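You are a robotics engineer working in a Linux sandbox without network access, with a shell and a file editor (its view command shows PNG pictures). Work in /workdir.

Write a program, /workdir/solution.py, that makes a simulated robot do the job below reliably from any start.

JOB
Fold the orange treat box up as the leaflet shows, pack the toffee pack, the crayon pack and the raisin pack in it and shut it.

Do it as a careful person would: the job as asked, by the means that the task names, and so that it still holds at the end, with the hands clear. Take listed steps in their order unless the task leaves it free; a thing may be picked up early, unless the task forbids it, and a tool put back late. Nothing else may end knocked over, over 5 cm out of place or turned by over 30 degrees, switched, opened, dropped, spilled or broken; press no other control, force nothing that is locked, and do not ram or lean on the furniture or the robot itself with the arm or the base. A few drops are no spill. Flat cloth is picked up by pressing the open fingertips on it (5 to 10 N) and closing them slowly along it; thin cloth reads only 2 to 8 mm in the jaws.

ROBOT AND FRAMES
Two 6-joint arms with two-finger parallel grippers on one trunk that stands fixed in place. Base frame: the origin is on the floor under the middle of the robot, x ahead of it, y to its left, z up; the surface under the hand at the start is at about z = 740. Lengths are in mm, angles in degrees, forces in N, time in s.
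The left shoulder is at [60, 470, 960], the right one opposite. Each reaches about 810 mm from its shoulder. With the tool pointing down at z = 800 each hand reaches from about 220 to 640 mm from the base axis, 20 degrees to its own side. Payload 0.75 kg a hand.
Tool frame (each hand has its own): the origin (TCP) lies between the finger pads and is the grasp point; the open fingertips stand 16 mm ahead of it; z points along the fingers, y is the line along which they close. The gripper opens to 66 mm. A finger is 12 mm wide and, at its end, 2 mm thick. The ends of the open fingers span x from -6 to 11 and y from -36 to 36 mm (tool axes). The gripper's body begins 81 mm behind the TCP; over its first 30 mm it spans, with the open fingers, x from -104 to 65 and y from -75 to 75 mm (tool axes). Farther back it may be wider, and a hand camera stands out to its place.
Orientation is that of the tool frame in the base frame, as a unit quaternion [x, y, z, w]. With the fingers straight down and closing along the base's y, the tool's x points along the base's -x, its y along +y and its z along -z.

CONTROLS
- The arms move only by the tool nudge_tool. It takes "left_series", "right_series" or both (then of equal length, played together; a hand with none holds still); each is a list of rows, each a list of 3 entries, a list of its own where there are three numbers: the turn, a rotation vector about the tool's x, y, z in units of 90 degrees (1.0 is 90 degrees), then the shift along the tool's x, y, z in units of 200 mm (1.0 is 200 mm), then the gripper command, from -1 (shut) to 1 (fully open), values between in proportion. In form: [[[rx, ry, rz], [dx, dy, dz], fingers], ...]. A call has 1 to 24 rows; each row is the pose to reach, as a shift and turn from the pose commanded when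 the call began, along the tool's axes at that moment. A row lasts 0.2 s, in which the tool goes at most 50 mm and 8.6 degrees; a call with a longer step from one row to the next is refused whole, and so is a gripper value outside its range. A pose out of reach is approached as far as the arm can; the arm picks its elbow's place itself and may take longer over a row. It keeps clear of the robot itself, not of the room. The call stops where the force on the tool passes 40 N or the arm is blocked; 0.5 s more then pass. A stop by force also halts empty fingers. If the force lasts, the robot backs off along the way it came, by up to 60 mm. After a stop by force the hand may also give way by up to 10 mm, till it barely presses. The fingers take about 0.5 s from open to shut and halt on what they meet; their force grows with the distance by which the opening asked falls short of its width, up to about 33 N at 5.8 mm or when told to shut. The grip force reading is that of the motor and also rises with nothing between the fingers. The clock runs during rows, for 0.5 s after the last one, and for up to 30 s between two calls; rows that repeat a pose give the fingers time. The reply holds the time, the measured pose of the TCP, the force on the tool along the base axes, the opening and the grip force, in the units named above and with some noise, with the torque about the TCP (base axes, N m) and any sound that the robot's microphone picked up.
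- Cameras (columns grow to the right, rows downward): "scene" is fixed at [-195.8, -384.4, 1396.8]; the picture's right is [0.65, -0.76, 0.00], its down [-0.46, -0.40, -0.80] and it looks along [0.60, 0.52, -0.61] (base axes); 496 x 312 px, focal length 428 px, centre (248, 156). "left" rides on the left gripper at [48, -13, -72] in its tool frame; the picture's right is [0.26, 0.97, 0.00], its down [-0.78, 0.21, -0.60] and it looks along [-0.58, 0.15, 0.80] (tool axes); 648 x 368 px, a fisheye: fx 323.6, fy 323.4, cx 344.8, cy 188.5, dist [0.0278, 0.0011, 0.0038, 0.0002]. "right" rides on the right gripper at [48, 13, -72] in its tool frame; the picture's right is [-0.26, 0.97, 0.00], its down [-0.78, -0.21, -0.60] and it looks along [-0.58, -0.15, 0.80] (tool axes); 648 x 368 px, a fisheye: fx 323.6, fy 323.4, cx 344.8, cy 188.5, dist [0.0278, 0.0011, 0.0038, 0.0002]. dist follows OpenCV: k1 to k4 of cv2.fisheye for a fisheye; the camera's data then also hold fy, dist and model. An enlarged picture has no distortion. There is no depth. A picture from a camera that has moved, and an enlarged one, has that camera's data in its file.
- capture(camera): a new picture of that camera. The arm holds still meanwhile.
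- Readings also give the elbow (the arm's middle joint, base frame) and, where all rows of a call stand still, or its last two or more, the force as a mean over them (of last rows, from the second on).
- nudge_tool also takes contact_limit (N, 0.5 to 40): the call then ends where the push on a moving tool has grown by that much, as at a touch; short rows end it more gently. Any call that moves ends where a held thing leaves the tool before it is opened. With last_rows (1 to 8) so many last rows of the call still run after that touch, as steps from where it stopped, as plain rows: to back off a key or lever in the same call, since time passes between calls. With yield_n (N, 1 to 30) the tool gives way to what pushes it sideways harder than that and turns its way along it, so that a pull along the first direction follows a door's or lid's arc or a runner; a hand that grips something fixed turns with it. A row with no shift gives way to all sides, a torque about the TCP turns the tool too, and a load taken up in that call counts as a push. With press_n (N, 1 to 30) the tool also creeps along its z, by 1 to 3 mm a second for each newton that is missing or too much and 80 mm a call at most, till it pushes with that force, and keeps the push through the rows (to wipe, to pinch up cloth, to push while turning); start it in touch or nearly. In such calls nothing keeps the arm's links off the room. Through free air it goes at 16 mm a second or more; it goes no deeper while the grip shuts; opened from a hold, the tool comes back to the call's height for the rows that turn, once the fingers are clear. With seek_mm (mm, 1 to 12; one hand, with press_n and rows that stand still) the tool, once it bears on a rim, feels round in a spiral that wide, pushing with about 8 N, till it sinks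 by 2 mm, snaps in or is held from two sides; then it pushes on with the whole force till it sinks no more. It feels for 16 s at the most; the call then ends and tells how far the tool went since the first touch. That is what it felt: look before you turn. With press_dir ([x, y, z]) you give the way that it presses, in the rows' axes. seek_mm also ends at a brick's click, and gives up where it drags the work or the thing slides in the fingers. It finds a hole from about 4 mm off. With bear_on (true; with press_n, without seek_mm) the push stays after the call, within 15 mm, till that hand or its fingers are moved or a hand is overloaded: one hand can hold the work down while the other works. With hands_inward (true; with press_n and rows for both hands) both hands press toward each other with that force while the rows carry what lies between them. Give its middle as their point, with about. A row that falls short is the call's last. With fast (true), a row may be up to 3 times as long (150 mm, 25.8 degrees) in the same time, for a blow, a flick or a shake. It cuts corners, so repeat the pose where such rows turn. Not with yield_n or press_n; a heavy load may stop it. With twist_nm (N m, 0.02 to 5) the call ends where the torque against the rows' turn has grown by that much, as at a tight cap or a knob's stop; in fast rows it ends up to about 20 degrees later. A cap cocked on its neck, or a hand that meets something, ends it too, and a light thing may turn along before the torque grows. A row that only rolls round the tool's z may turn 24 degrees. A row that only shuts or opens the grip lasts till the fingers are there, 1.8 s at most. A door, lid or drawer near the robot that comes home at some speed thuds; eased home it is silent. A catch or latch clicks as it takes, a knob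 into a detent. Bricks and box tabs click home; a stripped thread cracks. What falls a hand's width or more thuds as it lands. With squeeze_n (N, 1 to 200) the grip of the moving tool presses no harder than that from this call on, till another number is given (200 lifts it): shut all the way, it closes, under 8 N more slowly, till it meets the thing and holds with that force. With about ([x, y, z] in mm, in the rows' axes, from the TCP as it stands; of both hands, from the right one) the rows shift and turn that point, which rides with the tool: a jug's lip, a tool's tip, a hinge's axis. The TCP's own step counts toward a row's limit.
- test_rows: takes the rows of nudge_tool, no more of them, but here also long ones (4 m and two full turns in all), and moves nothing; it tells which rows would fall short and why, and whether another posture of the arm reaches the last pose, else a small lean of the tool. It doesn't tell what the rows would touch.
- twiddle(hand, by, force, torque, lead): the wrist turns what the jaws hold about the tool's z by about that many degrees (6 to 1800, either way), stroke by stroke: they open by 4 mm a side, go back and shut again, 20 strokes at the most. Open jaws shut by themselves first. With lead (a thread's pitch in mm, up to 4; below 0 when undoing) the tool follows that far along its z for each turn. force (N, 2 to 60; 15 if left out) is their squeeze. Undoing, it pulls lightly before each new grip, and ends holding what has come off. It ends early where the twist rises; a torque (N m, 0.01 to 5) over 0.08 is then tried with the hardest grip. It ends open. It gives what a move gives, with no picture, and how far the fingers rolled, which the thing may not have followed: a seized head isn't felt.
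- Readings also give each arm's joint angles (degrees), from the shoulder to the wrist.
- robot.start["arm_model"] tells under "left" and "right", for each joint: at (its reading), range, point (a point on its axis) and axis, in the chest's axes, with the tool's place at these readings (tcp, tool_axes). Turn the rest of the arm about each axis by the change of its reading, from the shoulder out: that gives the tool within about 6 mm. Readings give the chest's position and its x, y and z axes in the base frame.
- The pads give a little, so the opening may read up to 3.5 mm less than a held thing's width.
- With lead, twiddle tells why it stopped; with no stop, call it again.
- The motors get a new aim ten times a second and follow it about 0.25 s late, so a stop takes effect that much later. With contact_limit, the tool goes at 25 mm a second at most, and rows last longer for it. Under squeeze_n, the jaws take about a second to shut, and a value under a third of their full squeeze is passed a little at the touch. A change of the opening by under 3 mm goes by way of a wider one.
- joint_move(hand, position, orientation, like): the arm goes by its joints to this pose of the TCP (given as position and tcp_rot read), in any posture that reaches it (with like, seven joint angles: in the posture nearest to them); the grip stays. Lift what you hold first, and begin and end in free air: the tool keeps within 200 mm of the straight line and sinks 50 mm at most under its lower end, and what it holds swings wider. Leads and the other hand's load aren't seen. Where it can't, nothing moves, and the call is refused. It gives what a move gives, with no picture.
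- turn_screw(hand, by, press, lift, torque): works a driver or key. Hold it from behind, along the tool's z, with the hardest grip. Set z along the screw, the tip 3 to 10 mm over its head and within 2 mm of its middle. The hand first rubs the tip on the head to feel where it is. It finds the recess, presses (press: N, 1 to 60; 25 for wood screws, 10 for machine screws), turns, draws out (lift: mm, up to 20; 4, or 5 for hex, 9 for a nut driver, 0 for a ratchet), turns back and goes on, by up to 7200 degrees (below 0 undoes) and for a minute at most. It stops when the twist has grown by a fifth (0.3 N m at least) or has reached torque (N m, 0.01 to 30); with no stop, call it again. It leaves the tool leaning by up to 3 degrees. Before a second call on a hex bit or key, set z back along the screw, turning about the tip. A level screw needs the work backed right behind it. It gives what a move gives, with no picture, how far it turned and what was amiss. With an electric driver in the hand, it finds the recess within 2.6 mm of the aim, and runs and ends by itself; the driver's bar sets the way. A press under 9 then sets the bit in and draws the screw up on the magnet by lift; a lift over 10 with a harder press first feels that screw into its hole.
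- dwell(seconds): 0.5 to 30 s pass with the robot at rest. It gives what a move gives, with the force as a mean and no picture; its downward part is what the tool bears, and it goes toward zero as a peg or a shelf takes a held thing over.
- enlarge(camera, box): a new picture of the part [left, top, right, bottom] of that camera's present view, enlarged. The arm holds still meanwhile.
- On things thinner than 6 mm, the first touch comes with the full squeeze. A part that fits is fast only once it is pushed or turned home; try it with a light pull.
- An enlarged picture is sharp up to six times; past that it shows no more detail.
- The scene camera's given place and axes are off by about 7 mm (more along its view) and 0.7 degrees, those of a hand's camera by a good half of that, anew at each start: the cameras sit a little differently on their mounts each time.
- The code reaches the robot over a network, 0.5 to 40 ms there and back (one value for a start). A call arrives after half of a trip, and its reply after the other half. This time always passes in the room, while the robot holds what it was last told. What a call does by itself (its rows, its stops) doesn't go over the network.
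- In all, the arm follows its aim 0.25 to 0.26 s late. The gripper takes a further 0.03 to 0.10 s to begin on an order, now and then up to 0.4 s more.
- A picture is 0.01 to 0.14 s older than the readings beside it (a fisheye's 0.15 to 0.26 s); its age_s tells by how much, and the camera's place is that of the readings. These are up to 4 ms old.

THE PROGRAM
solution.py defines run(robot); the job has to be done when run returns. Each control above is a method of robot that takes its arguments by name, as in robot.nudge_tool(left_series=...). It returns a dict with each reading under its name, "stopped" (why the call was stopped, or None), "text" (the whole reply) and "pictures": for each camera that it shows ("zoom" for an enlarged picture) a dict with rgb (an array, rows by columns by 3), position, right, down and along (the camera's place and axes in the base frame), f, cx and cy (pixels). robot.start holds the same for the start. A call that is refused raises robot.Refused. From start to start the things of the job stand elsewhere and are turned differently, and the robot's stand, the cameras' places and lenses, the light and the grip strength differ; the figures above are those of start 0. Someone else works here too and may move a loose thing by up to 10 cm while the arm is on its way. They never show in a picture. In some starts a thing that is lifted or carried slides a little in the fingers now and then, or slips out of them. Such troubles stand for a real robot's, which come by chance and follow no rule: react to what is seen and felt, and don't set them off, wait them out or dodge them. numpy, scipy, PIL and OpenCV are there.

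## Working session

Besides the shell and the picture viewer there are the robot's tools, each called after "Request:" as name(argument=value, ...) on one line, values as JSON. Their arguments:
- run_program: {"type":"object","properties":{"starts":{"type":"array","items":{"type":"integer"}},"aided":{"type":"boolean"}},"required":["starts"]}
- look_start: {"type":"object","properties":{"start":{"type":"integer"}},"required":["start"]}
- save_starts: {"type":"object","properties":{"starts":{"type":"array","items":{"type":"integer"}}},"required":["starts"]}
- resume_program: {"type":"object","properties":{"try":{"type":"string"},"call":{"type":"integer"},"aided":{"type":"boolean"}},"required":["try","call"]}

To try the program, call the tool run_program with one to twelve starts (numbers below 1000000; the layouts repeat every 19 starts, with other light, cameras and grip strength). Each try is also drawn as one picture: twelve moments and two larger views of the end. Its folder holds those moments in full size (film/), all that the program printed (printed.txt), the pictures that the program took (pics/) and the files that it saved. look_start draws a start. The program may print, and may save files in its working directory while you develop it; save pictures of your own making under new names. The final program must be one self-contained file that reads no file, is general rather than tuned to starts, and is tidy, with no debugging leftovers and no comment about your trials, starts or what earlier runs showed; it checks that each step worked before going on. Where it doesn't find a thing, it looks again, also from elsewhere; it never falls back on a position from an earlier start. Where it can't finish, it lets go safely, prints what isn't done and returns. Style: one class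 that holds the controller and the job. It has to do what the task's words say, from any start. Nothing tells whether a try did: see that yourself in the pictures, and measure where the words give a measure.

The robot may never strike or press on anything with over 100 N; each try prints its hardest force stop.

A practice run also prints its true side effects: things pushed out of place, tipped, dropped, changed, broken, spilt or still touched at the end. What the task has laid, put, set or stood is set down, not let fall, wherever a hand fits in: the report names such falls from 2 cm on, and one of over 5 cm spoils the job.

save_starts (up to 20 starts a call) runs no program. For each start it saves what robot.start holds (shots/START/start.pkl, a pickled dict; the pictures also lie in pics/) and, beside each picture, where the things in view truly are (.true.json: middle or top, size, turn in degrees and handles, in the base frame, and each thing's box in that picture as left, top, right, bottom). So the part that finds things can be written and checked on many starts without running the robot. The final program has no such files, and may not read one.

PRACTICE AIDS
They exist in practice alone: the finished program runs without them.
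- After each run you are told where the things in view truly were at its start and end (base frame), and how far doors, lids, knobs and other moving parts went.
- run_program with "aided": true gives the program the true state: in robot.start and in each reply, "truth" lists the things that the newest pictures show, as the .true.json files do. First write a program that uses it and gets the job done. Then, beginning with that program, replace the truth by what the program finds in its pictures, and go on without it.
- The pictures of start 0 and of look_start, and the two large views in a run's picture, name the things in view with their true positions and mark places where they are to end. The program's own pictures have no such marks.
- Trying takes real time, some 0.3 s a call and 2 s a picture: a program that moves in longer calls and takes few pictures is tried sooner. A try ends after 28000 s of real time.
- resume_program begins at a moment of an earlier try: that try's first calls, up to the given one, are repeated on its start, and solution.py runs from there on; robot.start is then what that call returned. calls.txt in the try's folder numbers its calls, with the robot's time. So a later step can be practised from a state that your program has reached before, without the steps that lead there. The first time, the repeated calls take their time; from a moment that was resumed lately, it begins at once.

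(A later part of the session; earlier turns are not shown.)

```bash
cd /workdir && cat src/d_poses.py src/m_ctrl.py
```

```text
# Where the hands wait, and where on the table the box stands for each part of the job, within both arms' reach.
PARKED = {"left": np.array([340.0, 310.0, 950.0]), "right": np.array([340.0, -230.0, 950.0])}
FOLDING_SPOT, PACKING_SPOT, RIGHT_WING_SPOT, CLOSING_SPOT = (362, 112), (360, 55), (368, -25), (382, 75)
# Poses (fingertips, facing, lean, toward) from which each hand's camera is calibrated on the flat blank.
SURVEY = {
    "left": [((370, 191, 898), 164, 43, 12), ((391, 151, 855), -55, 50, -73), ((303, 253, 893), -41, 46, -126),
             ((300, 150, 900), 0, 0, 0), ((490, 246, 855), 47, 42, -151), ((359, 80, 835), 24, 49, 46),
             ((504, 226, 863), 155, 38, -62)],
    "right": [((292, 36, 876), -37, 30, -9), ((323, 107, 909), -36, 38, 87), ((300, -20, 880), 20, 20, 40),
              ((348, -45, 867), 88, 43, 1), ((340, -32, 845), 103, 34, -53), ((334, -118, 857), 62, 50, 114),
              ((493, -56, 864), 108, 48, 111)]}
# Poses from which the right hand looks for the packs.
SEARCH = [((285, -95, 950), 0, 20, 180), ((270, 0, 930), -8, 28, 160), ((390, -60, 950), 0, 10, 160),
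          ((290, -170, 940), 0, 24, 180), ((300, 40, 910), -10, 25, 130)]
# Poses in the box's frame from which a hand looks at the box.
LOOKS = {
    "left": {"top": ((-60, 60, 150), 0, 0, 0), "ears": ((-60, 120, 140), 0, 0, 0), "side": ((15, 130, 190), -90, 12, -90),
             "front": ((-70, 40, 190), 0, 10, 0)},
    "right": {"top": ((-60, -70, 150), 0, 15, 45), "side": ((15, -130, 190), 90, 15, 90),
              "front": ((-70, -20, 190), 0, 15, 20)}}
WATCH = (0, 170, 190), attitude(-90, 20, -90), FULL
EAR_ATTITUDES = {("left", "back"): (175, 45, -64), ("left", "front"): (167, 40, -112),
                 ("right", "back"): (-10, 44, 80), ("right", "front"): (-34, 26, 95)}
# The inner fingertip's way (y, z, opening, tilt) over a raised side flap, and over one that was rolled before.
ROLL = [(165, 54, 46, 10), (135, 56, 46, 10), (110, 68, 46, 10), (88, 73, 46, 10), (72, 71, 46, 10),
        (62, 60, 46, 10), (58, 50, 46, 10), (58, 36, 42, 10)]
ROLL_AGAIN = [(110, 62, 50, 34), (80, 62, 50, 34), (46, 64, 50, 34), (54, 56, 36, 22), (58, 48, 32, 12), (58, 36, 34, 10)]
# How far the fingers lean forward on a pack that goes into the tray, and on one that is only put aside.
PACKING_LEAN, LEANS = 28, (28, 18, 8, 0, -10)
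# The y along which a pack is carried past the lid and the cabinet, and how high above the table.
LANE, CARRY = -148.0, 30.0
TRIES = 4


def sin_cos(degrees):
    return np.sin(np.radians(degrees)), np.cos(np.radians(degrees))


def swung(out, normal, degrees):
    """The way out from a crease and the inward normal of a flap that is folded up from a panel."""
    sin, cos = sin_cos(degrees)
    return out * cos + normal * sin, normal * cos - out * sin


def stand_off(normal, frame):
    """How far the middle of the shut fingertips stays from the middle of a card that they touch."""
    return CARD / 2 + 5.5 * abs(normal @ frame[:, 0]) + 2 * abs(normal @ frame[:, 1])


def pinch_pose(x, y, z, tilt, span, width):
    """One fingertip on a wall beside its left ear, the other farther out and raised by the tilt."""
    return np.array([x, y, z]) + turn(X, tilt) @ Y * span / 2, attitude(0, tilt, 90), width


def crank_pose(end, angle):
    """The fingers on the left ear of the back (end 1) or front wall (end -1), rolled along with the wall."""
    out, normal = swung(end * X, UP, angle)
    lean = np.interp(angle, (0, 60, 120, 170), (45, 38, 38, 45))
    fingers = attitude(0, lean, np.interp(angle, (60, 140), (-90, -90 if end > 0 else -104)))[:, 2]
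    along, closing = swung(Y, normal, np.degrees(np.arctan(fingers @ normal / (fingers @ Y))))
    frame = np.c_[np.cross(closing, fingers), closing, fingers]
    frame = frame * (-1, -1, 1) if frame[:, 0] @ out < 0 else frame
    return np.array([end * 51.5, 80, CARD / 2]) + 25 * out + 29 * along + 12 * fingers, frame


def ear_point(end, side, wall, angle, frame, gap=0.0):
    """The shut fingertips behind an ear that is folded by this angle."""
    out, normal = swung(end * X, UP, wall)
    along, inward = swung(side * Y, normal, angle)
    point = np.array([end * 51.5, side * 80, CARD / 2]) + 11 * out + 35 * along - inward * (stand_off(inward, frame) + gap)
    return np.maximum(point, (-np.inf, -np.inf, 16))


def lift_pose(side, y, z, width=50.0):
    """The outer fingertip at this place across a side flap, its pad leaning under the flap's end."""
    frame = turn(X, -side * 18) @ attitude(0)
    return np.array([0, side * y, z]) - side * frame[:, 1] * width / 2, frame, width


def flap_end_pose(side, angle, past, below):
    """The outer finger against the end of a side flap that is raised by this angle."""
    sin, cos = sin_cos(angle)
    return lift_pose(side, 83.2 + 106 * cos - past, CARD / 2 + 106 * sin - below)


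def roll_pose(side, y, z, width, tilt=0.0):
    """The inner fingertip at this place across a side flap, the other one outside it."""
    frame = turn(X, -side * tilt) @ attitude(0, 30, 0)
    return np.array([0, side * y, z + 2.6]) + side * frame[:, 1] * width / 2, frame, width


def lid_axes(slope, back):
    """The lid's crease, the way out along it and its inward normal, with the lid this far forward of upright."""
    return np.array([51.5, 0, CARD / 2]) + 49 * swung(X, UP, back)[0], *swung(UP, -X, slope)


def wing_pose(side, angle, slope, back):
    """The fingers on a lid wing from above, rolled along with it."""
    crease, out, normal = lid_axes(slope, back)
    along = swung(side * Y, normal, angle)[0]
    fingers, across = swung(-out, -along, np.interp(angle, (0, 50, 110, 150), (15, 15, 28, 25)))
    return crease + side * 72 * Y + 62 * out + 29 * along, np.c_[-across, np.cross(across, fingers), fingers]


def tuck_pose(angle, slope, back, slant=8.0):
    """The fingers on the tuck flap from its left end, rolled along with it."""
    crease, out, normal = lid_axes(slope, back)
    along = swung(out, normal, angle)[0]
    fingers, across = swung(-Y, -along, slant)
    return crease + 100 * out + 55 * Y + 22 * along, np.c_[-across, np.cross(across, fingers), fingers]


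def tuck_touch(slope, angle, back, gap=0.0):
    """The shut fingertips on the outside of the tuck flap."""
    frame = attitude(90, np.interp(slope + angle, (80, 100), (24, 36)), 0)
    crease, out, normal = lid_axes(slope, back)
    along, inward = swung(out, normal, angle)
    return crease - 15 * Y + 100 * out + 22 * along - inward * (stand_off(inward, frame) + gap), frame, 0.0


def tuck_straddle(slope, angle, shift, width=None, reach=27.0):
    """The lower fingertip on the outside of the tuck flap; without a width, the upper one is on the lid."""
    lean = np.clip(np.interp(slope + angle, (100, 160), (36, 48)) + max(slope - 58, 0) / 4, 30, 52)
    closing = swung(X, UP, lean)[0]
    crease, out, normal = lid_axes(slope, 92)
    along, inward = swung(out, normal, angle)
    point = 100 * out + reach * along - inward * CARD / 2
    width = -(point @ normal + CARD / 2) / (closing @ normal) if width is None else width
    return crease + (shift, -12, 0) + point + closing * width / 2, attitude(90, lean, 0), width


def lid_touch(slope, shift, gap):
    """The shut fingertips on the outside of the lid."""
    frame = attitude(0, 8, -90)
    crease, out, normal = lid_axes(slope, 84)
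    return crease + (shift, 38, 0) + 52 * out - normal * (stand_off(normal, frame) + gap), frame, 0.0


class BoxPacker:
    """Drives both arms and does the job."""

    def __init__(self, robot):
        self.robot = robot
        self.reply = robot.start
        self.arms = {hand: make_arm(robot.start, hand) for hand in HANDS}
        self.options, self.clicks, self.edge = {}, 0, -220.0
        self.origin, self.axes, self.angles = np.array([360.0, 125.0, TABLE]), np.eye(3), dict.fromkeys(HINGES, 0.0)
        self.packs, self.packed, self.carried, self.holding, self.view = {}, {}, None, {}, None

    # ------------------------------------------------------------------ arms

    def pose(self, hand, aimed=False):
        """Where the middle of the fingertips is (or is aimed), and the tool axes, in the base frame."""
        arm = self.arms[hand]
        place, frame = forward(arm, (arm.goal if aimed else arm.read) + arm.offset)[:2]
        return place + frame @ TIP, frame

    def joints_for(self, hand, tip, frame, near=None):
        """Joint readings that put the fingertips at a pose, or None where it is out of reach."""
        arm = self.arms[hand]
        q = inverse(arm, tip - frame @ TIP, frame, (arm.goal if near is None else near) + arm.offset)
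        if q is None or np.any(q - arm.offset < JOINT_LOW) or np.any(q - arm.offset > JOINT_HIGH):
            return None
        return q - arm.offset

    def take_reply(self, reply):
        self.reply = reply
        self.clicks += bool(re.search(r"heard:.*click", reply["text"]))
        for hand, arm in self.arms.items():
            angles = np.radians(reply[hand + "_joint angles"])[JOINTS]
            frame = Rotation.from_quat(reply[hand + "_tcp_rot"]).as_matrix()
            q = inverse(arm, np.array(reply[hand + "_position"]), frame, angles)
            arm.read = angles if q is None else q

    def send(self, tracks):
        """Plays, for each hand, an equally long list of (joint command, opening)."""
        count = len(next(iter(tracks.values())))
        before = {hand: self.arms[hand].sent for hand in tracks}
        rows = []
        for k in range(count):
            parts = 1
            for hand, track in tracks.items():
                a, b = (forward(self.arms[hand], q) for q in (before[hand], track[k][0]))
                size = max(np.linalg.norm(a[0] - b[0]) / 46, np.linalg.norm(rotvec(a[1].T @ b[1])) / 0.14)
                parts = max(parts, int(np.ceil(size)))
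            for part in range(1, parts + 1):
                rows.append({hand: (before[hand] + (track[k][0] - before[hand]) * part / parts, track[k][1])
                             for hand, track in tracks.items()})
            before = {hand: track[k][0] for hand, track in tracks.items()}
        for first in range(0, len(rows), 24):
            batch, series = rows[first:first + 24], {}
            for hand in tracks:
                arm = self.arms[hand]
                p0, r0 = forward(arm, arm.sent)[:2]
                series[hand + "_series"] = [
                    [(rotvec(r0.T @ r) / (np.pi / 2)).tolist(), (r0.T @ (p - p0) / 200).tolist(), 2 * width / FULL - 1]
                    for (p, r, _, _), width in ((forward(arm, row[hand][0]), row[hand][1]) for row in batch)]
            try:
                self.take_reply(self.robot.nudge_tool(**series, **self.options))
            except self.robot.Refused as refusal:
                for hand in tracks:
                    self.arms[hand].goal = self.arms[hand].read.copy()
                raise Setback("a move was refused: %s" % refusal)
            self.options = {}
            stopped = self.reply["stopped"] or ("out of reach" if "out of reach" in self.reply["text"] else "")
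            for hand, arm in self.arms.items():
                if hand in tracks:
                    arm.sent, arm.width = batch[-1][hand]
                if stopped and (hand in tracks or hand + " hand" in stopped):
                    arm.sent = arm.read.copy()
            if "left the tool" in stopped:
                done = first + int(re.search(r"row (\d+)", stopped).group(1)) - 1
                return self.send({hand: [row[hand] for row in rows[done:]] for hand in tracks})
            if stopped:
                for hand in tracks:
                    self.arms[hand].goal = self.arms[hand].read.copy()
                raise Setback("a move was cut short: " + stopped)

    def follow(self, paths, hold=0, free=True):
        """Follows lists of (joint readings, opening), leading each joint by what friction holds it back."""
        count = max(len(path) for path in paths.values()) + hold
        tracks, runs = {}, {}
        for hand, path in paths.items():
            arm = self.arms[hand]
            at, command, run, track = arm.read.copy(), arm.sent - arm.lead, np.zeros(6), []
            for k in range(count):
                q, width = path[min(k, len(path) - 1)]
                step = q - at
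                moves = np.abs(step) > np.radians(0.03)
                command = np.where(moves, q - np.where(step > 0, arm.lag[1], arm.lag[0]), command)
                run = np.where(moves, np.where(run * step > 0, run + step, step), run)
                at = np.where(moves, q, at)
                arm.lead = arm.extra + (deflection(arm, q, arm.push) if arm.push.any() else 0)
                track.append((command + arm.lead, width))
            arm.goal, tracks[hand], runs[hand] = path[-1][0], track, run
        self.send(tracks)
        if free and hold:
            for hand, run in runs.items():
                arm = self.arms[hand]
                miss = arm.read - arm.sent - np.where(run > 0, arm.lag[1], arm.lag[0])
                astray = (np.abs(run) > np.radians(1.0)) & (np.abs(miss) > 2.5 * LAG_SPREAD)
                arm.sent = arm.sent + miss * astray
                for j in np.flatnonzero((np.abs(run) > np.radians(0.1)) & ~astray):
                    arm.lag[int(run[j] > 0), j] += 0.6 * miss[j]
                arm.lag = np.clip(arm.lag, JOINT_LAG - LAG_SPREAD, JOINT_LAG + LAG_SPREAD)

    def plan(self, hand, poses, step=8.0):
        """Joint path along straight lines through poses (tip, frame, opening) of the base frame."""
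        arm = self.arms[hand]
        tip, frame = self.pose(hand, aimed=True)
        q, width, path = arm.goal, arm.width, []
        for to_tip, to_frame, to_width in poses:
            to_width = width if to_width is None else to_width
            twist = rotvec(frame.T @ to_frame)
            parts = int(max(1, np.ceil(np.linalg.norm(to_tip - tip) / step),
                            np.ceil(np.degrees(np.linalg.norm(twist)) / min(7.0, step / 2))))
            for t in np.arange(1, parts + 1) / parts:
                q = self.joints_for(hand, tip + (to_tip - tip) * t, frame @ rot(twist * t), q)
                if q is None:
                    raise Setback("the %s hand cannot reach %s" % (hand, np.round(to_tip)))
                path.append((q, width + (to_width - width) * t))
            tip, frame, width = to_tip, to_frame, to_width
        return path

    def settle(self, hands, within=0.8, tries=3):
        """Corrects hands in free air until their fingertips are where they are aimed."""
        for _ in range(tries):
            late = [hand for hand in hands
                    if np.linalg.norm(self.pose(hand)[0] - self.pose(hand, aimed=True)[0]) > within]
            if not late:
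                return
            self.follow({hand: [(self.arms[hand].goal, self.arms[hand].width)] for hand in late}, hold=1)

    def insist(self, hands, tries=2):
        """Leans harder on what holds the hands back from where they are aimed."""
        for _ in range(tries):
            for hand in hands:
                arm = self.arms[hand]
                arm.extra = np.clip(arm.extra + (arm.goal - arm.read) * SOFT_JOINTS, -0.14, 0.14)
            self.follow({hand: [(self.arms[hand].goal, self.arms[hand].width)] for hand in hands}, hold=1, free=False)

    def posture(self, hand, tip, frame):
        """Joint readings for a pose with the wrist not flipped, or None."""
        arm = self.arms[hand]
        for roll, twist in ((0, 0), (1.4, 0), (-1.4, 0), (0, 2), (0, -2), (1.4, 2), (1.4, -2), (-1.4, 2), (-1.4, -2)):
            q = inverse(arm, tip - frame @ TIP, frame, np.array([arm.rest[0], 0.6, 1.6, roll, 1.0, twist]))
            if q is not None:
                q = (q - arm.offset + np.pi) % (2 * np.pi) - np.pi
                if q[4] > 0 and np.all(q > JOINT_LOW) and np.all(q < JOINT_HIGH):
                    return q
        return None

    def clear_way(self, hand, goal, width, margin):
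        """Joint readings to pass through, up to the goal, that keep clear of the box, the room and the other arm."""
        arm, other = self.arms[hand], self.arms[OTHER[hand]]
        other, box = arm_shape(other, other.goal, other.width), self.to_base(box_points(self.angles))

        def clearance(q):
            shape = arm_shape(arm, q, width)
            return min(arm_gap(shape, other) - 4, room_left(shape, self.edge) - 8, gap_to_hand(shape, box) - margin,
                       shape.points[:, 2].min() - TABLE - 15 - margin)

        def lifted(q):
            place, frame = forward(arm, q + arm.offset)[:2]
            return [self.joints_for(hand, place + frame @ TIP + np.array(shift) * (1, SIDE[hand], 1), frame, q)
                    for shift in ((0, 0, 60), (0, 70, 40), (0, 80, 120))]

        @lru_cache(maxsize=None)
        def leg(first, last):
            count = 3 + int(np.abs(stops[last] - stops[first]).max() / 0.12)
            return min(clearance(q) for q in np.linspace(stops[first], stops[last], count))

        stops = [arm.goal, goal, self.posture(hand, PARKED[hand], attitude(0))] + lifted(arm.goal) + lifted(goal)
        ways = [(0, *out, *hub, *back, 1) for out in ((), (3,), (4,), (5,)) for hub in ((), (2,))
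                for back in ((), (6,), (7,), (8,))]
        ways = [list(zip(way, way[1:])) for way in ways if all(stops[k] is not None for k in way)]
        ways.sort(key=lambda way: sum(np.abs(stops[a] - stops[b]).max() + 0.1 for a, b in way))
        enough = min(16.0, clearance(arm.goal) - 2, clearance(goal) - 2)
        chosen = next((way for way in ways if all(leg(*pair) >= enough for pair in way)), None)
        chosen = chosen or max(ways, key=lambda way: min(leg(*pair) for pair in way))
        return [stops[last] for _, last in chosen]

    def travel(self, hand, tip, frame, width=None, hold=0, margin=0.0):
        """Goes by the joints, through free air, to a pose of the base frame."""
        arm = self.arms[hand]
        goal = self.posture(hand, np.asarray(tip, float), frame)
        if goal is None:
            raise Setback("the %s hand cannot reach %s" % (hand, np.round(tip)))
        width = arm.width if width is None else width
        if np.abs(goal - arm.goal).max() < 0.02 and width == arm.width:
            return
        path, at = [], arm.goal
        for stop in self.clear_way(hand, goal, max(width, self.reply[hand + "_grip_width"]), margin):
            path += [(q, width) for q in np.linspace(at, stop, 2 + int(np.abs(stop - at).max() / 0.13))[1:]]
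            at = stop
        self.follow({hand: path}, hold=hold)

    def approach(self, hand, point, frame, width=None, **options):
        """Travels to a pose of the box's frame."""
        self.travel(hand, self.to_base(point), self.axes @ frame, width, **options)

    def park(self, hand):
        self.travel(hand, PARKED[hand], attitude(0), FULL)

    def press(self, hand, force):
        """Bears down on what the fingertips touch, without sliding, until the hand is moved again."""
        arm = self.arms[hand]
        lead = deflection(arm, arm.read, -force * UP)
        slack = (arm.lag[0] - arm.lag[1]) / 2
        command = arm.read - arm.lag.mean(0) + lead + np.clip(lead, -slack, slack)
        arm.goal = arm.read.copy()
        self.send({hand: [(arm.sent + (command - arm.sent) * t, arm.width) for t in (0.5, 1.0)]})

    def bear(self, hand, force):
        """Has a hand bear down with this force on top of its next moves."""
        self.arms[hand].push = -force * UP

    def relax(self, hand):
        """Has a hand push on nothing from its next move on."""
        self.arms[hand].push, self.arms[hand].extra = np.zeros(3), np.zeros(6)

    def squeeze(self, force):
        """Limits the grip of the hand that moves next."""
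        self.options = {"squeeze_n": force}

    def wait(self, seconds):
        self.take_reply(self.robot.dwell(seconds=seconds))

    def to_base(self, points):
        return self.origin + np.asarray(points, float) @ self.axes.T

    def to_box(self, point):
        return (np.asarray(point, float) - self.origin) @ self.axes

    def go(self, step=8.0, hold=0, free=False, exact=False, **routes):
        """Moves hands together through waypoints (point, frame, opening) given in the box's frame."""
        paths = {}
        for hand, route in routes.items():
            frame, poses = self.pose(hand, aimed=True)[1], []
            for point, *more in route:
                frame = self.axes @ more[0] if more and more[0] is not None else frame
                poses.append((self.to_base(point), frame, more[1] if len(more) > 1 else None))
            paths[hand] = self.plan(hand, poses, step)
        self.follow(paths, hold=max(hold, int(exact)), free=free or exact)
        if exact:
            self.settle(list(routes))

    def move(self, hand, *route, **options):
        self.go(**options, **{hand: route})

    def tip(self, hand):
        """Where a hand's fingertips are, in the box's frame."""
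        return self.to_box(self.pose(hand)[0])
```

```bash
cd /workdir && cat src/p_job.py
```

```text
    # ------------------------------------------------------------------ holding and moving the box

    def hold_flap(self, hand):
        """Presses the shut fingertips on the hand's own side flap while that lies flat."""
        frame = attitude(167, 41, -104) if hand == "left" else attitude(0, 40, 90)
        y = 112 if hand == "left" else -118
        self.approach(hand, (0, y, 70), frame, 0.0)
        self.move(hand, ((0, y, 11),), step=30, exact=True)
        self.move(hand, ((0, y, 4),), step=3, hold=1)
        self.press(hand, 15)
        self.holding[hand] = (0.0, [(0, 0, 6), (0, 0, 60)])

    def hold_front(self, hand, force=8):
        """Grips the front wall and bears down on it."""
        side = SIDE[hand]
        lean, y = (6, 22) if self.angles["right inner"] > 80 else (2, 30)
        point, frame = np.array([-51.5 - 0.58 * lean, side * y, 34]), turn(Y, -lean) @ attitude(side * 90, 42, -side * 90)
        self.approach(hand, point + (-9, side * 50, 75), frame, 30.0)
        self.move(hand, (point + (-4, side * 20, 35),), step=20, exact=True)
        self.move(hand, (point,), step=10)
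        self.holding[hand] = (26.0, [(-5, side * 20, 32), (-22, side * 100, 70)])
        self.grip(hand)
        self.bear(hand, force)
        self.move(hand, (point,))

    def grip(self, hand, force=200):
        """Shuts the fingers where they are aimed."""
        self.squeeze(force)
        self.follow({hand: [(self.arms[hand].goal, 0.0)]}, hold=3, free=False)

    def let_go(self, hand):
        """Ends a hand's hold on the box and draws it away."""
        if hand not in self.holding:
            return
        width, shifts = self.holding.pop(hand)
        point = self.tip(hand)
        self.bear(hand, 0)
        if width:
            self.move(hand, (point,))
            self.squeeze(200)
            self.move(hand, (point, None, width), step=20, hold=2)
        self.move(hand, *[(point + shift,) for shift in shifts], step=15)

    def slide(self, hand, spot):
        """Slides the box to a spot by the wall that the hand grips."""
        tip, frame = self.pose(hand, aimed=True)
        pose, force = (self.to_box(tip), self.axes.T @ frame), -self.arms[hand].push[2]
        self.bear(hand, 0)
        self.put_box(*spot, z=self.origin[2])
        self.move(hand, pose, hold=1)
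        self.bear(hand, force)
        self.move(hand, pose)

    def stands_at(self, spot, within, degrees):
        pose = self.box_pose()
        return np.linalg.norm(pose[:2] - spot) < within and abs(pose[2]) < degrees

    def drag_to(self, spot, within, degrees):
        """Drags and turns the flat box to a spot with two fingertips on its left flap."""
        point, frame = 163 * Y, attitude(-90, 15, 90)
        for _ in range(7):
            if self.stands_at(spot, within, degrees):
                return
            self.let_go("right")
            self.park("right")
            self.approach("left", point + 70 * UP, frame, FULL)
            self.move("left", (point + 14 * UP,), (point + 10 * UP,), step=30)
            self.move("left", (point + 5 * UP,), step=3, hold=1)
            self.bear("left", 10)
            self.move("left", (point + 4 * UP,), step=3)
            touch, before = np.r_[self.tip("left")[:2], 4], self.box_pose()
            start = self.to_base(touch)
            self.put_box(*spot, z=self.origin[2])
            end = touch + np.clip((self.to_base(touch) - start) / 3, -10, 10)
            self.move("left", (end, turn(UP, -before[2] / 10) @ frame), step=6, hold=1)
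            self.insist(["left"])
            self.relax("left")
            self.move("left", (self.tip("left") + 4 * UP,), (self.tip("left") + 60 * UP,), step=10)
            self.look("left", "top")
        raise Setback("the box does not follow the fingers")

    def bring(self, spot, within=15, degrees=6):
        """Slides the box to a spot by its front wall, unless it stands there."""
        for _ in range(2):
            if not self.stands_at(spot, within, degrees):
                for hand in HANDS:
                    self.let_go(hand)
                self.park("right")
                self.hold_front("left")
                self.slide("left", spot)
                self.let_go("left")
                self.look("left", "side", {"front": self.angles["front"]})

    # ------------------------------------------------------------------ walls and ears

    def lay_out(self):
        """Moves the packs out of the way and the flat box to where both hands can fold it."""
        self.park("left")
        self.find_packs(PACKS)
        awkward = [name for name, pack in self.packs.items() if not self.lies_well(pack, [])]
        for _ in range(2 * len(PACKS)):
            if awkward:
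                name = self.easiest(awkward)
                self.put_aside(name)
                awkward = [other for other in awkward if other != name]
        self.park("right")
        self.look("left", "top")
        self.drag_to(FOLDING_SPOT, 7, 3)

    def tip_up_ear(self, x):
        """Raises a flat ear a little by pinching its edge, so that a finger can get under it."""
        self.approach("left", *pinch_pose(x, 75, 60, -2.6, 60, 60))
        self.move("left", pinch_pose(x, 75, 10, -2.6, 60, 60), step=30, exact=True)
        self.move("left", pinch_pose(x, 75, 3.5, -2.6, 60, 60), step=3)
        self.move("left", pinch_pose(x, 62, 3.5, -2.6, 60, 60), step=3, hold=1)
        y = self.tip("left")[1] - 30
        self.bear("left", 12)
        self.move("left", pinch_pose(x, y, 3.5, -2.6, 60, 60), step=3)
        self.squeeze(8)
        self.move("left", pinch_pose(x, y, 3.5, -2.6, 58, 40), step=6, hold=1)
        self.move("left", *[pinch_pose(x, y, 3.5 + t / 25, t, 58.5 - t * t / 420, 36) for t in np.linspace(0, 38, 10)], step=12)
        self.bear("left", 0)
        self.move("left", pinch_pose(x, y, 9, 38, 55, 36), pinch_pose(x, y, 12, 38, FULL, FULL), step=6, hold=1)
        self.move("left", pinch_pose(x, y, 60, 23, FULL, FULL), step=20)

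    def crank_wall(self, wall):
        """Takes a wall by its ear and folds it right over, so that it springs back to about upright."""
        end = ENDS[wall]
        point, frame = crank_pose(end, 0)
        edge = np.clip(CARD / 2 + 48 * sin_cos(self.angles["left %s ear" % wall])[0], 13, 30)
        self.approach("left", (point[0], 132, 65), frame, 20.0)
        self.move("left", ((point[0], 140, edge),), step=20, exact=True)
        self.move("left", ((point[0], point[1] + 19, (edge + 16) / 2),), (point + (0, 2, 4),), step=4, hold=1)
        self.move("left", (point + 2 * UP,))
        self.holding["left"] = (30.0, [(0, 4, 10), (12 * (end > 0), 22, 70), (18 * (end > 0), 28, 110)])
        self.grip("left")
        self.move("left", *[crank_pose(end, angle) for angle in range(10, 171, 5)], step=14, hold=1)
        self.wait(10)
        self.move("left", *[crank_pose(end, angle) for angle in range(140, 79, -10)], step=14, hold=1)
        self.let_go("left")

    def raise_walls(self):
        """Stands up the back wall and the front wall."""
        flat = [wall for wall in ENDS if self.angles[wall] < 30]
        if len(flat) == len(ENDS):
            self.drag_to(FOLDING_SPOT, 12, 4)
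        self.hold_flap("right")
        self.look("left", "ears")
        for attempt in range(5):
            low = [wall for wall in flat if self.angles["left %s ear" % wall] < 12]
            if not low:
                break
            if attempt == 4:
                raise Setback("an ear does not come up")
            for wall in low:
                self.tip_up_ear(70 * ENDS[wall])
            self.look("left", "ears", {"left %s ear" % wall: 20 for wall in low})
        for wall in flat:
            self.crank_wall(wall)
            self.look("left", "side", {wall: 78, "left %s ear" % wall: 5})
            if self.angles[wall] < 60:
                raise Setback("the %s wall does not stand" % wall)

    def fold_ear(self, hand, wall):
        """Sweeps an ear right round, so that it springs back to about square."""
        side, end = SIDE[hand], ENDS[wall]
        frame = attitude(*EAR_ATTITUDES[hand, wall])

        def at(angle, gap=0.0):
            return ear_point(end, side, self.angles[wall], angle, frame, gap)

        start = at(0, 38)
        self.approach(hand, (start[0], side * 160, 60), frame, 0.0)
        self.move(hand, ((start[0], side * 145, 20),), step=30, exact=True)
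        self.move(hand, (start,), step=15)
        self.move(hand, *[(at(angle),) for angle in range(0, 161, 10)], hold=2)
        self.move(hand, *[(at(angle),) for angle in range(140, 59, -20)], step=12)
        self.move(hand, (at(60) + (0, side * 25, 50),), (at(60) + (0, side * 30, 100),), step=20)

    def fold_ears(self):
        """Folds in the four ears, each pair while the other hand holds the box down."""
        self.bring(FOLDING_SPOT, 18, 6)
        for hand in HANDS:
            walls = [wall for wall in ("front", "back") if self.angles["%s %s ear" % (hand, wall)] < 55]
            if not walls:
                continue
            if OTHER[hand] not in self.holding:
                self.let_go(hand)
                self.park(hand)
                self.hold_flap(OTHER[hand])
                self.look(hand, "side")
            for wall in walls:
                self.fold_ear(hand, wall)
            self.look(hand, "side", {"back": 76, **{"%s %s ear" % (hand, wall): 82 for wall in walls}})
            if any(self.angles["%s %s ear" % (hand, wall)] < 55 for wall in walls):
                raise Setback("a %s ear still stands out" % hand)

    def push_up_back(self):
        """Pushes the back wall, which the ears have drawn outward, upright again by the lid's wing."""
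        self.approach("right", (125, -150, 100), attitude(0, 38, 85), 0.0)
        self.move("right", ((125, -88, 90),), step=25)
        self.move("right", ((54, -88, 95),), step=10, hold=2)
        self.move("right", ((100, -100, 95),), ((100, -150, 120),), step=20)

    def raise_side(self, hand):
        """Lifts a side flap off the table by its end, takes it lower down and creases it over the ears."""
        side = SIDE[hand]
        self.approach(hand, *lift_pose(side, 200, 50))
        self.move(hand, lift_pose(side, 200, 8), step=20, exact=True)
        self.move(hand, lift_pose(side, 200, 1), step=3, hold=1)
        self.move(hand, lift_pose(side, 181, 1), step=3, hold=1)
        self.move(hand, *[flap_end_pose(side, a, 9 + a / 4, min(7, 0.7 * a)) for a in range(3, 31, 3)], step=12, hold=1)
        self.move(hand, lift_pose(side, 203, 45), lift_pose(side, 200, 5), step=12, hold=1)
        self.move(hand, lift_pose(side, 178, 5), step=4, hold=1)
        self.move(hand, *[flap_end_pose(side, a, np.interp(a, (12, 40, 90), (11, 14, 3)), np.interp(a, (40, 90), (14, 21)))
                          for a in range(12, 91, 3)], step=12, hold=1)
        self.move(hand, lift_pose(side, 70, 76), lift_pose(side, 58, 64), lift_pose(side, 53, 52), hold=1)
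        self.move(hand, *[lift_pose(side, y, z) for y, z in ((56, 70), (75, 92), (110, 114), (150, 125))], step=12)

    def roll_side(self, hand):
        """Rolls a raised side flap over the ears and squeezes it down till its tab clicks; the grip stays."""
        side, clicks = SIDE[hand], self.clicks
        way = [roll_pose(side, *step) for step in (ROLL_AGAIN if self.angles[hand + " inner"] > 40 else ROLL)]
        self.approach(hand, way[0][0] + 55 * UP, *way[0][1:])
        self.move(hand, way[0], step=20, exact=True)
        self.move(hand, *way[1:-3], hold=1)
        self.angles.update({hand + " outer": 49, hand + " top": 45, hand + " inner": 64})
        self.move(hand, *way[-3:], step=6, hold=1)
        if hand == "left":
            self.let_go("right")
        self.move(hand, roll_pose(side, 59, 26, 36), roll_pose(side, 60, 14, 30), step=6, hold=1)
        self.holding[hand] = (30.0, [(0, side * 3, 40), (0, side * 60, 90)])
        for force in (15, 18, 20):
            self.squeeze(200)
            self.move(hand, (roll_pose(side, 75, 14, 10)[0], None, 0.0), step=20, hold=5)
            self.squeeze(20)
            self.bear(hand, force)
            self.move(hand, (roll_pose(side, 75, 5, 10)[0],), step=3, hold=3)
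            if self.clicks > clicks:
                break
            self.bear(hand, 0)
            self.move(hand, (roll_pose(side, 75, 17, 10)[0], None, 22.0), hold=2)
        else:
            raise Setback("the %s wall's tab does not click" % hand)
        self.squeeze(200)
        self.move(hand, (roll_pose(side, 75, 15, 10)[0],), step=3, hold=2)
        self.angles.update({hand + " outer": 89, hand + " top": 84, hand + " inner": 96},
                           **{"%s %s ear" % (hand, wall): 89 for wall in ENDS})

    def fold_side(self, hand):
        """Folds one double side wall while the other hand holds the box."""
        outer = hand + " outer"
        for _ in range(3):
            if self.angles[outer] > 22:
                if hand == "right":
                    self.push_up_back()
                return self.roll_side(hand)
            self.raise_side(hand)
            self.look(hand, "side", {outer: 42, hand + " top": 30, hand + " inner": 15})
        raise Setback("the %s side flap does not come up" % hand)

    def fold_sides(self):
        """Folds up both double side walls and slides the tray to where it is packed."""
        if self.angles["right inner"] < 80:
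            self.bring(FOLDING_SPOT, 25, 9)
            if self.angles["back"] < 83:
                if "left" not in self.holding:
                    self.hold_flap("left")
                    self.look("right", "side")
                self.push_up_back()
            self.park("right")
            self.let_go("left")
            self.hold_front("left", 15)
            self.look("right", "side", {"back": 85, "front": 87})
            self.fold_side("right")
        if self.angles["left inner"] < 80:
            self.let_go("left")
            self.look("left", "ears")
            self.fold_side("left")
            self.slide("left", PACKING_SPOT)
            self.let_go("left")
        self.look("left", "side", {"back": 84, "front": 84})
        if min(self.angles[hand + " outer"] for hand in HANDS) < 78:
            raise Setback("a side wall has sprung open")

    # ------------------------------------------------------------------ packs

    def beside(self, name):
        """The other packs that lie on the table."""
        return [pack for key, pack in self.packs.items() if key != name]

    def grip_frame(self, pack, others, leans, box, margin=4.0):
        """Tool axes, and their lean, in which the right hand can take a pack across its width."""
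        others = np.concatenate([[(0, 0, 0)]] + [pack_points(other) for other in others])
        box = np.concatenate([[(0, 0, 0)], box[box[:, 2] > TABLE + 12]])

        def fits(rise, frame):
            q = self.posture("right", pack.place + rise * UP, frame)
            if q is None or q[4] < 0.15:
< truncated lines 301-356 >
...travel("right", pack.place + (CARRY + 10) * UP, frame, pack.size[1] + 18)
        self.move("right", (point + 22 * UP,), step=20, exact=True)
        self.move("right", (point,), step=6, hold=1)
        self.grip("right", 15)
        self.carried = name
        self.check_load()
        self.move("right", (point + CARRY * UP,), step=10)
        return lean

    def carry(self, point, frame):
        """Carries a pack low, along the free lane, to above a point of the base frame."""
        here = self.pose("right", aimed=True)[0]
        way = [(here[0], LANE), (point[0], LANE)] if abs(here[0] - point[0]) > 40 and max(here[0], point[0]) > 420 else []
        poses = [(np.array([x, y, here[2]]), frame, None) for x, y in way + [point[:2]]]
        self.follow({"right": self.plan("right", poses, 20.0)}, hold=1)
        self.check_load()

    def check_load(self):
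        name = self.carried
        if not -5 < self.reply["right_grip_width"] - self.packs[name].size[1] < 8:
            self.carried = None
            raise Setback("the %s pack is not in the fingers" % name)

    def release_pack(self, point, *away):
        """Lowers the carried pack to a point, opens the fingers a little and draws them back."""
        self.check_load()
        self.move("right", (point,), step=6, hold=1)
        self.check_load()
        self.squeeze(200)
        self.move("right", (point, None, self.packs[self.carried].size[1] + 5), step=20, hold=2)
        self.carried = None
        self.move("right", *away, step=15)

    def put_aside(self, name):
        """Sets a pack down on a free spot near the table's right edge."""
        pack = self.packs[name]
        others = [pack_points(other) for other in self.beside(name)]
        others = np.concatenate(others + [self.to_base(box_points(self.angles))])[:, :2]
        for spot in ((x, y) for y in (-176, -150, -120) for x in range(300, 561, 10)):
            laid = SimpleNamespace(size=pack.size, yaw=0.0, values=np.r_[spot, 0.0], place=np.r_[spot, pack.place[2]])
            if (spot[0] < 440 or spot[1] > LANE - 5) and cdist(pack_points(laid)[:, :2], others).min() > 16:
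                if self.lies_well(laid, self.beside(name), 16.0):
                    break
        else:
            raise Setback("there is no free spot for the %s pack" % name)
        lean = self.take_pack(name, LEANS)
        self.carry(laid.place, attitude(0, lean, 0))
        self.settle(["right"])
        point = self.to_box(laid.place)
        self.release_pack(point, (point + 45 * UP,))
        self.packs[name] = laid

    def free_place(self, width):
        """Where across the tray's floor a pack of this width goes: the first in the middle, the others beside it."""
        spans = [(y - PACKS[name].size[0] / 2, y + PACKS[name].size[0] / 2) for name, y in self.packed.items()] or [(0, 0)]
        low, high = min(span[0] for span in spans), max(span[1] for span in spans)
        if not self.packed:
            return 0.0
        return min(high + 9, 66 - width) + width / 2 if high <= -low + 12 else max(low - 9, width - 66) - width / 2

    def put_in(self, name):
        """Carries a pack to the tray, over its wall, and lays it in its place."""
        self.take_pack(name, [PACKING_LEAN])
        size, level = self.packs[name].size, attitude(0, PACKING_LEAN, 0)
        self.carry(self.to_base((-15, -170, 0)), self.axes @ level)
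        self.look_again()
        across = self.free_place(size[1])
        tilt = 15 * np.sign(across)
        frame = turn(X, tilt) @ level
        point = np.array([4, across, CARD + size[2] / 2 + size[1] / 2 * abs(sin_cos(tilt)[0])])
        above = point - 55 * frame[:, 2] + 12 * X
        self.move("right", ((-15, -135, 72 + size[2] / 2), level), ((-15, across / 2, 72 + size[2] / 2),), (above, frame),
                  step=18, exact=True)
        self.release_pack(point, (above,), ((-20, across / 3, 105), level))
        self.packed[name] = across
        del self.packs[name]

    def look_again(self):
        """Checks with the waiting left hand's camera that the box is still where it was."""
        before = self.box_pose(), self.origin[2]
        self.look("left")
        if np.abs(self.box_pose() - before[0]).max() < 4:
            self.put_box(*before[0], before[1])

    def count_packs(self):
        """Looks into the tray and notes where across it the packs lie."""
        self.look("right", "front")
        self.packed = {}
        for name in PACKS:
            fit = locate_pack(self.view, name, TABLE + CARD)
            if fit and np.all(np.abs(self.to_box(fit.place)[:2]) < (35, 62)):
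                self.packed[name] = self.to_box(fit.place)[1]
                self.packs.pop(name, None)

    def fill(self):
        """Lays the three packs side by side in the tray."""
        self.bring(PACKING_SPOT)
        self.approach("left", *WATCH)
        self.count_packs()
        missing = [name for name in PACKS if name not in self.packed]
        if missing:
            self.find_packs(missing)
        while missing:
            ready = [name for name in missing if self.lies_well(self.packs[name], self.beside(name), 6.0)]
            name = ready[0] if ready else self.easiest(missing)
            if not ready:
                self.put_aside(name)
            self.put_in(name)
            missing.remove(name)
        self.count_packs()
        if len(self.packed) < len(PACKS):
            raise Setback("not all packs lie in the box")

    # ------------------------------------------------------------------ lid

    def lid_state(self):
        """How far the lid is forward of upright, and the back wall's fold."""
        return self.angles["back"] + self.angles["lid"] - 90, self.angles["back"]

    def fold_wing(self, hand):
        """Rolls a lid wing far over, so that it springs back to about square."""
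        side, name = SIDE[hand], hand + " wing"
        for _ in range(3):
            if self.angles[name] > 79:
                return
            poses = {angle: wing_pose(side, angle, *self.lid_state()) for angle in range(-30, 151)}
            first = int(np.clip(self.angles[name], -30, 90))
            point, frame = poses[first]
            self.approach(hand, point - 70 * frame[:, 2] + (0, side * 10, 10), frame, 30.0)
            self.move(hand, (point - 45 * frame[:, 2],), step=20, exact=True)
            self.move(hand, (point,), hold=1)
            self.holding[hand] = (26.0, [-50 * poses[96][1][:, 2] + (0, side * 10, 0)])
            self.grip(hand)
            self.move(hand, *[poses[angle] for angle in range(150, first, -5)[::-1]], step=14, hold=2)
            self.wait(4)
            self.move(hand, *[poses[angle] for angle in (140, 130, 120, 110, 96)], step=14)
            self.let_go(hand)
            self.look(hand, "front", {name: 84, "lid": self.angles["lid"]})
        if self.angles[name] <= 76:
            raise Setback("the %s does not stay folded" % name)

    def fold_wings(self):
        """Folds both lid wings, each while the other hand holds the front wall."""
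        if self.angles["right wing"] <= 76:
            self.park("right")
            self.look("left", "side")
            self.hold_front("left")
            self.slide("left", RIGHT_WING_SPOT)
            self.look("right", "front", {"lid": self.angles["lid"]})
            self.fold_wing("right")
            self.park("right")
            self.slide("left", CLOSING_SPOT)
            self.let_go("left")
            self.look("left", "side")
        self.bring(CLOSING_SPOT)
        if self.angles["left wing"] <= 76:
            self.park("left")
            self.hold_front("right")
            self.look("left", "side", {"lid": self.angles["lid"]})
            self.fold_wing("left")

    def fold_tuck(self):
        """Creases the tuck flap and swings the lid down by it, so that the lid stays leaning over the tray."""
        if self.angles["tuck"] > 30 and self.lid_state()[0] > 15:
            return
        self.bring(CLOSING_SPOT)
        if "right" not in self.holding:
            self.park("left")
            self.hold_front("right")
        self.look("left", "side", {"lid": self.angles["lid"], "tuck": self.angles["tuck"]})
        slope, back = self.lid_state()
        first = self.angles["tuck"]
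        poses = [tuck_pose(angle, slope, back, np.interp(angle, (0, 60, 100), (26, 14, 8))) for angle in np.linspace(first, 100, 20)]
        point, frame = poses[0]
        self.approach("left", point - 60 * frame[:, 2] + 20 * UP, frame, 30.0)
        self.move("left", (point - 45 * frame[:, 2],), step=20, exact=True)
        self.move("left", (point,), hold=1)
        self.holding["left"] = (30.0, [(0, 40, 5), (0, 60, 80)])
        self.grip("left")
        self.move("left", *poses[1:], step=14, hold=3)
        self.move("left", tuck_pose(85, slope, back), tuck_pose(72, slope + 2, back), step=10)
        self.let_go("right")
        self.bear("left", 3)
        self.move("left", *[tuck_pose(np.interp(s, (0, 60), (72, 50)), s, back) for s in np.linspace(slope + 6, 60, 16)], hold=1)
        self.bear("left", 0)
        self.move("left", *[tuck_pose(50, s, back) for s in (56, 50, 44)], hold=1)
        point, frame = tuck_pose(48, 42, back)
        up = frame[:, 1] * np.sign(frame[2, 1])
        self.move("left", (point + 5 * up, frame, 14.0), (point + 12 * up, frame, 30.0), hold=2)
        self.move("left", (point + 12 * up + 38 * Y,), (point + (0, 60, 80),), step=12)
        del self.holding["left"]
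        self.look("left", "side", {"back": 90, "lid": 30, "tuck": 48})
        if self.angles["tuck"] <= 30 or self.lid_state()[0] <= 15:
            raise Setback("the lid does not stay down")

    def back_up(self):
        """Stands the left fingers on the table behind the box, so that it cannot slide away."""
        self.approach("left", (85, 100, 90), attitude(0, 2, 180), 60.0)
        self.move("left", ((85, 0, 75),), ((82, 0, 60),), ((80, 0, 12),), step=20, exact=True)
        self.move("left", ((70, 0, 9),), step=4, hold=1)
        self.move("left", ((70, 0, 1),), step=3, hold=1)
        self.press("left", 10)
        self.holding["left"] = (0.0, [(5, 0, 6), (12, 0, 70)])

    def tuck_in(self):
        """Folds the tuck flap under with one fingertip and leads it in behind the front wall with the other on the lid."""
        def push(*poses, step=4):
            self.move("right", *poses, step=step, hold=1)
            self.insist(["right"], 1)

        shift = 6.0
        self.move("right", *[tuck_straddle(55, 55, 0, width, 24) for width in (10, 29, 48)], hold=2)
        for slope, angle in ((55, 70), (56, 86), (57, 101), (58, 106)):
            push(tuck_straddle(slope, angle, shift, 48.0))
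        push(tuck_straddle(58, 106, shift, 38.0), tuck_straddle(58, 106, shift), step=2)
        for slope in (64, 70, 75):
            push(tuck_straddle(slope, 106, shift))
        for _ in range(4):
            if self.pose("right")[0][2] - self.pose("right", aimed=True)[0][2] < 6:
                break
            shift += 2
            push(tuck_straddle(75, 106, shift))
        self.arms["right"].extra *= 0.5
        self.move("right", tuck_straddle(75, 100, shift - 2, 29.0), step=3)
        self.arms["right"].extra *= 0
        self.move("right", tuck_straddle(75, 100, shift - 5, 29.0), step=3, hold=1)

    def shut(self):
        """Tucks the flap in and presses the lid home."""
        self.bring(CLOSING_SPOT)
        (slope, back), angle = self.lid_state(), self.angles["tuck"]
        point, frame, _ = tuck_touch(slope, angle, back, 14)
        self.approach("right", point + (0, -70, 15), frame, 0.0)
        self.move("right", (point,), step=15, exact=True)
        self.move("right", *[tuck_touch(s, angle + 4, back) for s in np.linspace(slope, 55, 6)], step=5, hold=1)
        self.holding["right"] = (0.0, [(-10, 0, 10), (-50, -60, 60)])
        self.look("left", "side", {"lid": 142 - back})
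        self.back_up()
        self.tuck_in()
        self.let_go("left")
        self.move("left", ((60, 38, 95), *lid_touch(74, 6, 12)[1:]), lid_touch(74, 6, 12), step=15, exact=True)
        self.move("left", lid_touch(77, 6, -1), step=4, hold=1)
        self.let_go("right")
        self.move("left", lid_touch(84, 6, -1), lid_touch(92, 6, -2), step=4, hold=1)
        self.press("left", 12)
        self.wait(5)
        self.move("left", lid_touch(90, 6, 6), lid_touch(90, 6, 70), step=10)
        self.angles.update(lid=90, tuck=90)
        self.park("right")
        self.wait(8)
        self.look("left", "side", {"back": 90, "lid": 88, "tuck": 90})
        if self.lid_state()[0] < 84:
            raise Setback("the lid has sprung open")

    # ------------------------------------------------------------------ the job

    def stand_clear(self):
        """Sets down or lets go of whatever the hands hold and draws them back."""
        for hand, arm in self.arms.items():
            self.bear(hand, 0)
            arm.extra = np.zeros(6)
        for hand in HANDS[::-1]:
            try:
                if hand == "right" and self.carried:
                    name = self.carried
                    point = self.to_box(self.packs[name].place)
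                    self.move(hand, (np.r_[point[:2], max(self.tip(hand)[2], point[2])],), step=15)
                    self.release_pack(point, (point + 45 * UP,))
                if hand not in self.holding and self.tip(hand)[2] < 100:
                    self.holding[hand] = (0.0, [(0, SIDE[hand] * 3, 15), (0, SIDE[hand] * 20, 110 - self.tip(hand)[2])])
                self.let_go(hand)
                self.park(hand)
            except Setback as setback:
                print("While drawing back:", setback)
        self.squeeze(200)

    def steps(self):
        return [("finding the flat box", self.calibrate), ("laying it out", self.lay_out),
                ("raising the front and back walls", self.raise_walls), ("folding in the ears", self.fold_ears),
                ("folding the side walls", self.fold_sides), ("packing", self.fill), ("folding the wings", self.fold_wings),
                ("folding the tuck flap", self.fold_tuck), ("shutting the lid", self.shut)]

    def attempt(self, what, step):
        """Does a step, trying again after a setback; tells whether it worked."""
        for count in range(TRIES):
            try:
                if count and step != self.calibrate:
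                    self.look("left", "side", dict(self.angles))
                step()
                return True
            except Setback as setback:
                print("Setback while %s: %s." % (what, setback))
                self.stand_clear()
        return False

    def do_job(self):
        steps = self.steps()
        while steps and self.attempt(*steps[0]):
            steps.pop(0)
        self.stand_clear()
        print("Not done: %s." % ", ".join(what for what, _ in steps) if steps else "The box is folded, packed and shut.")
```

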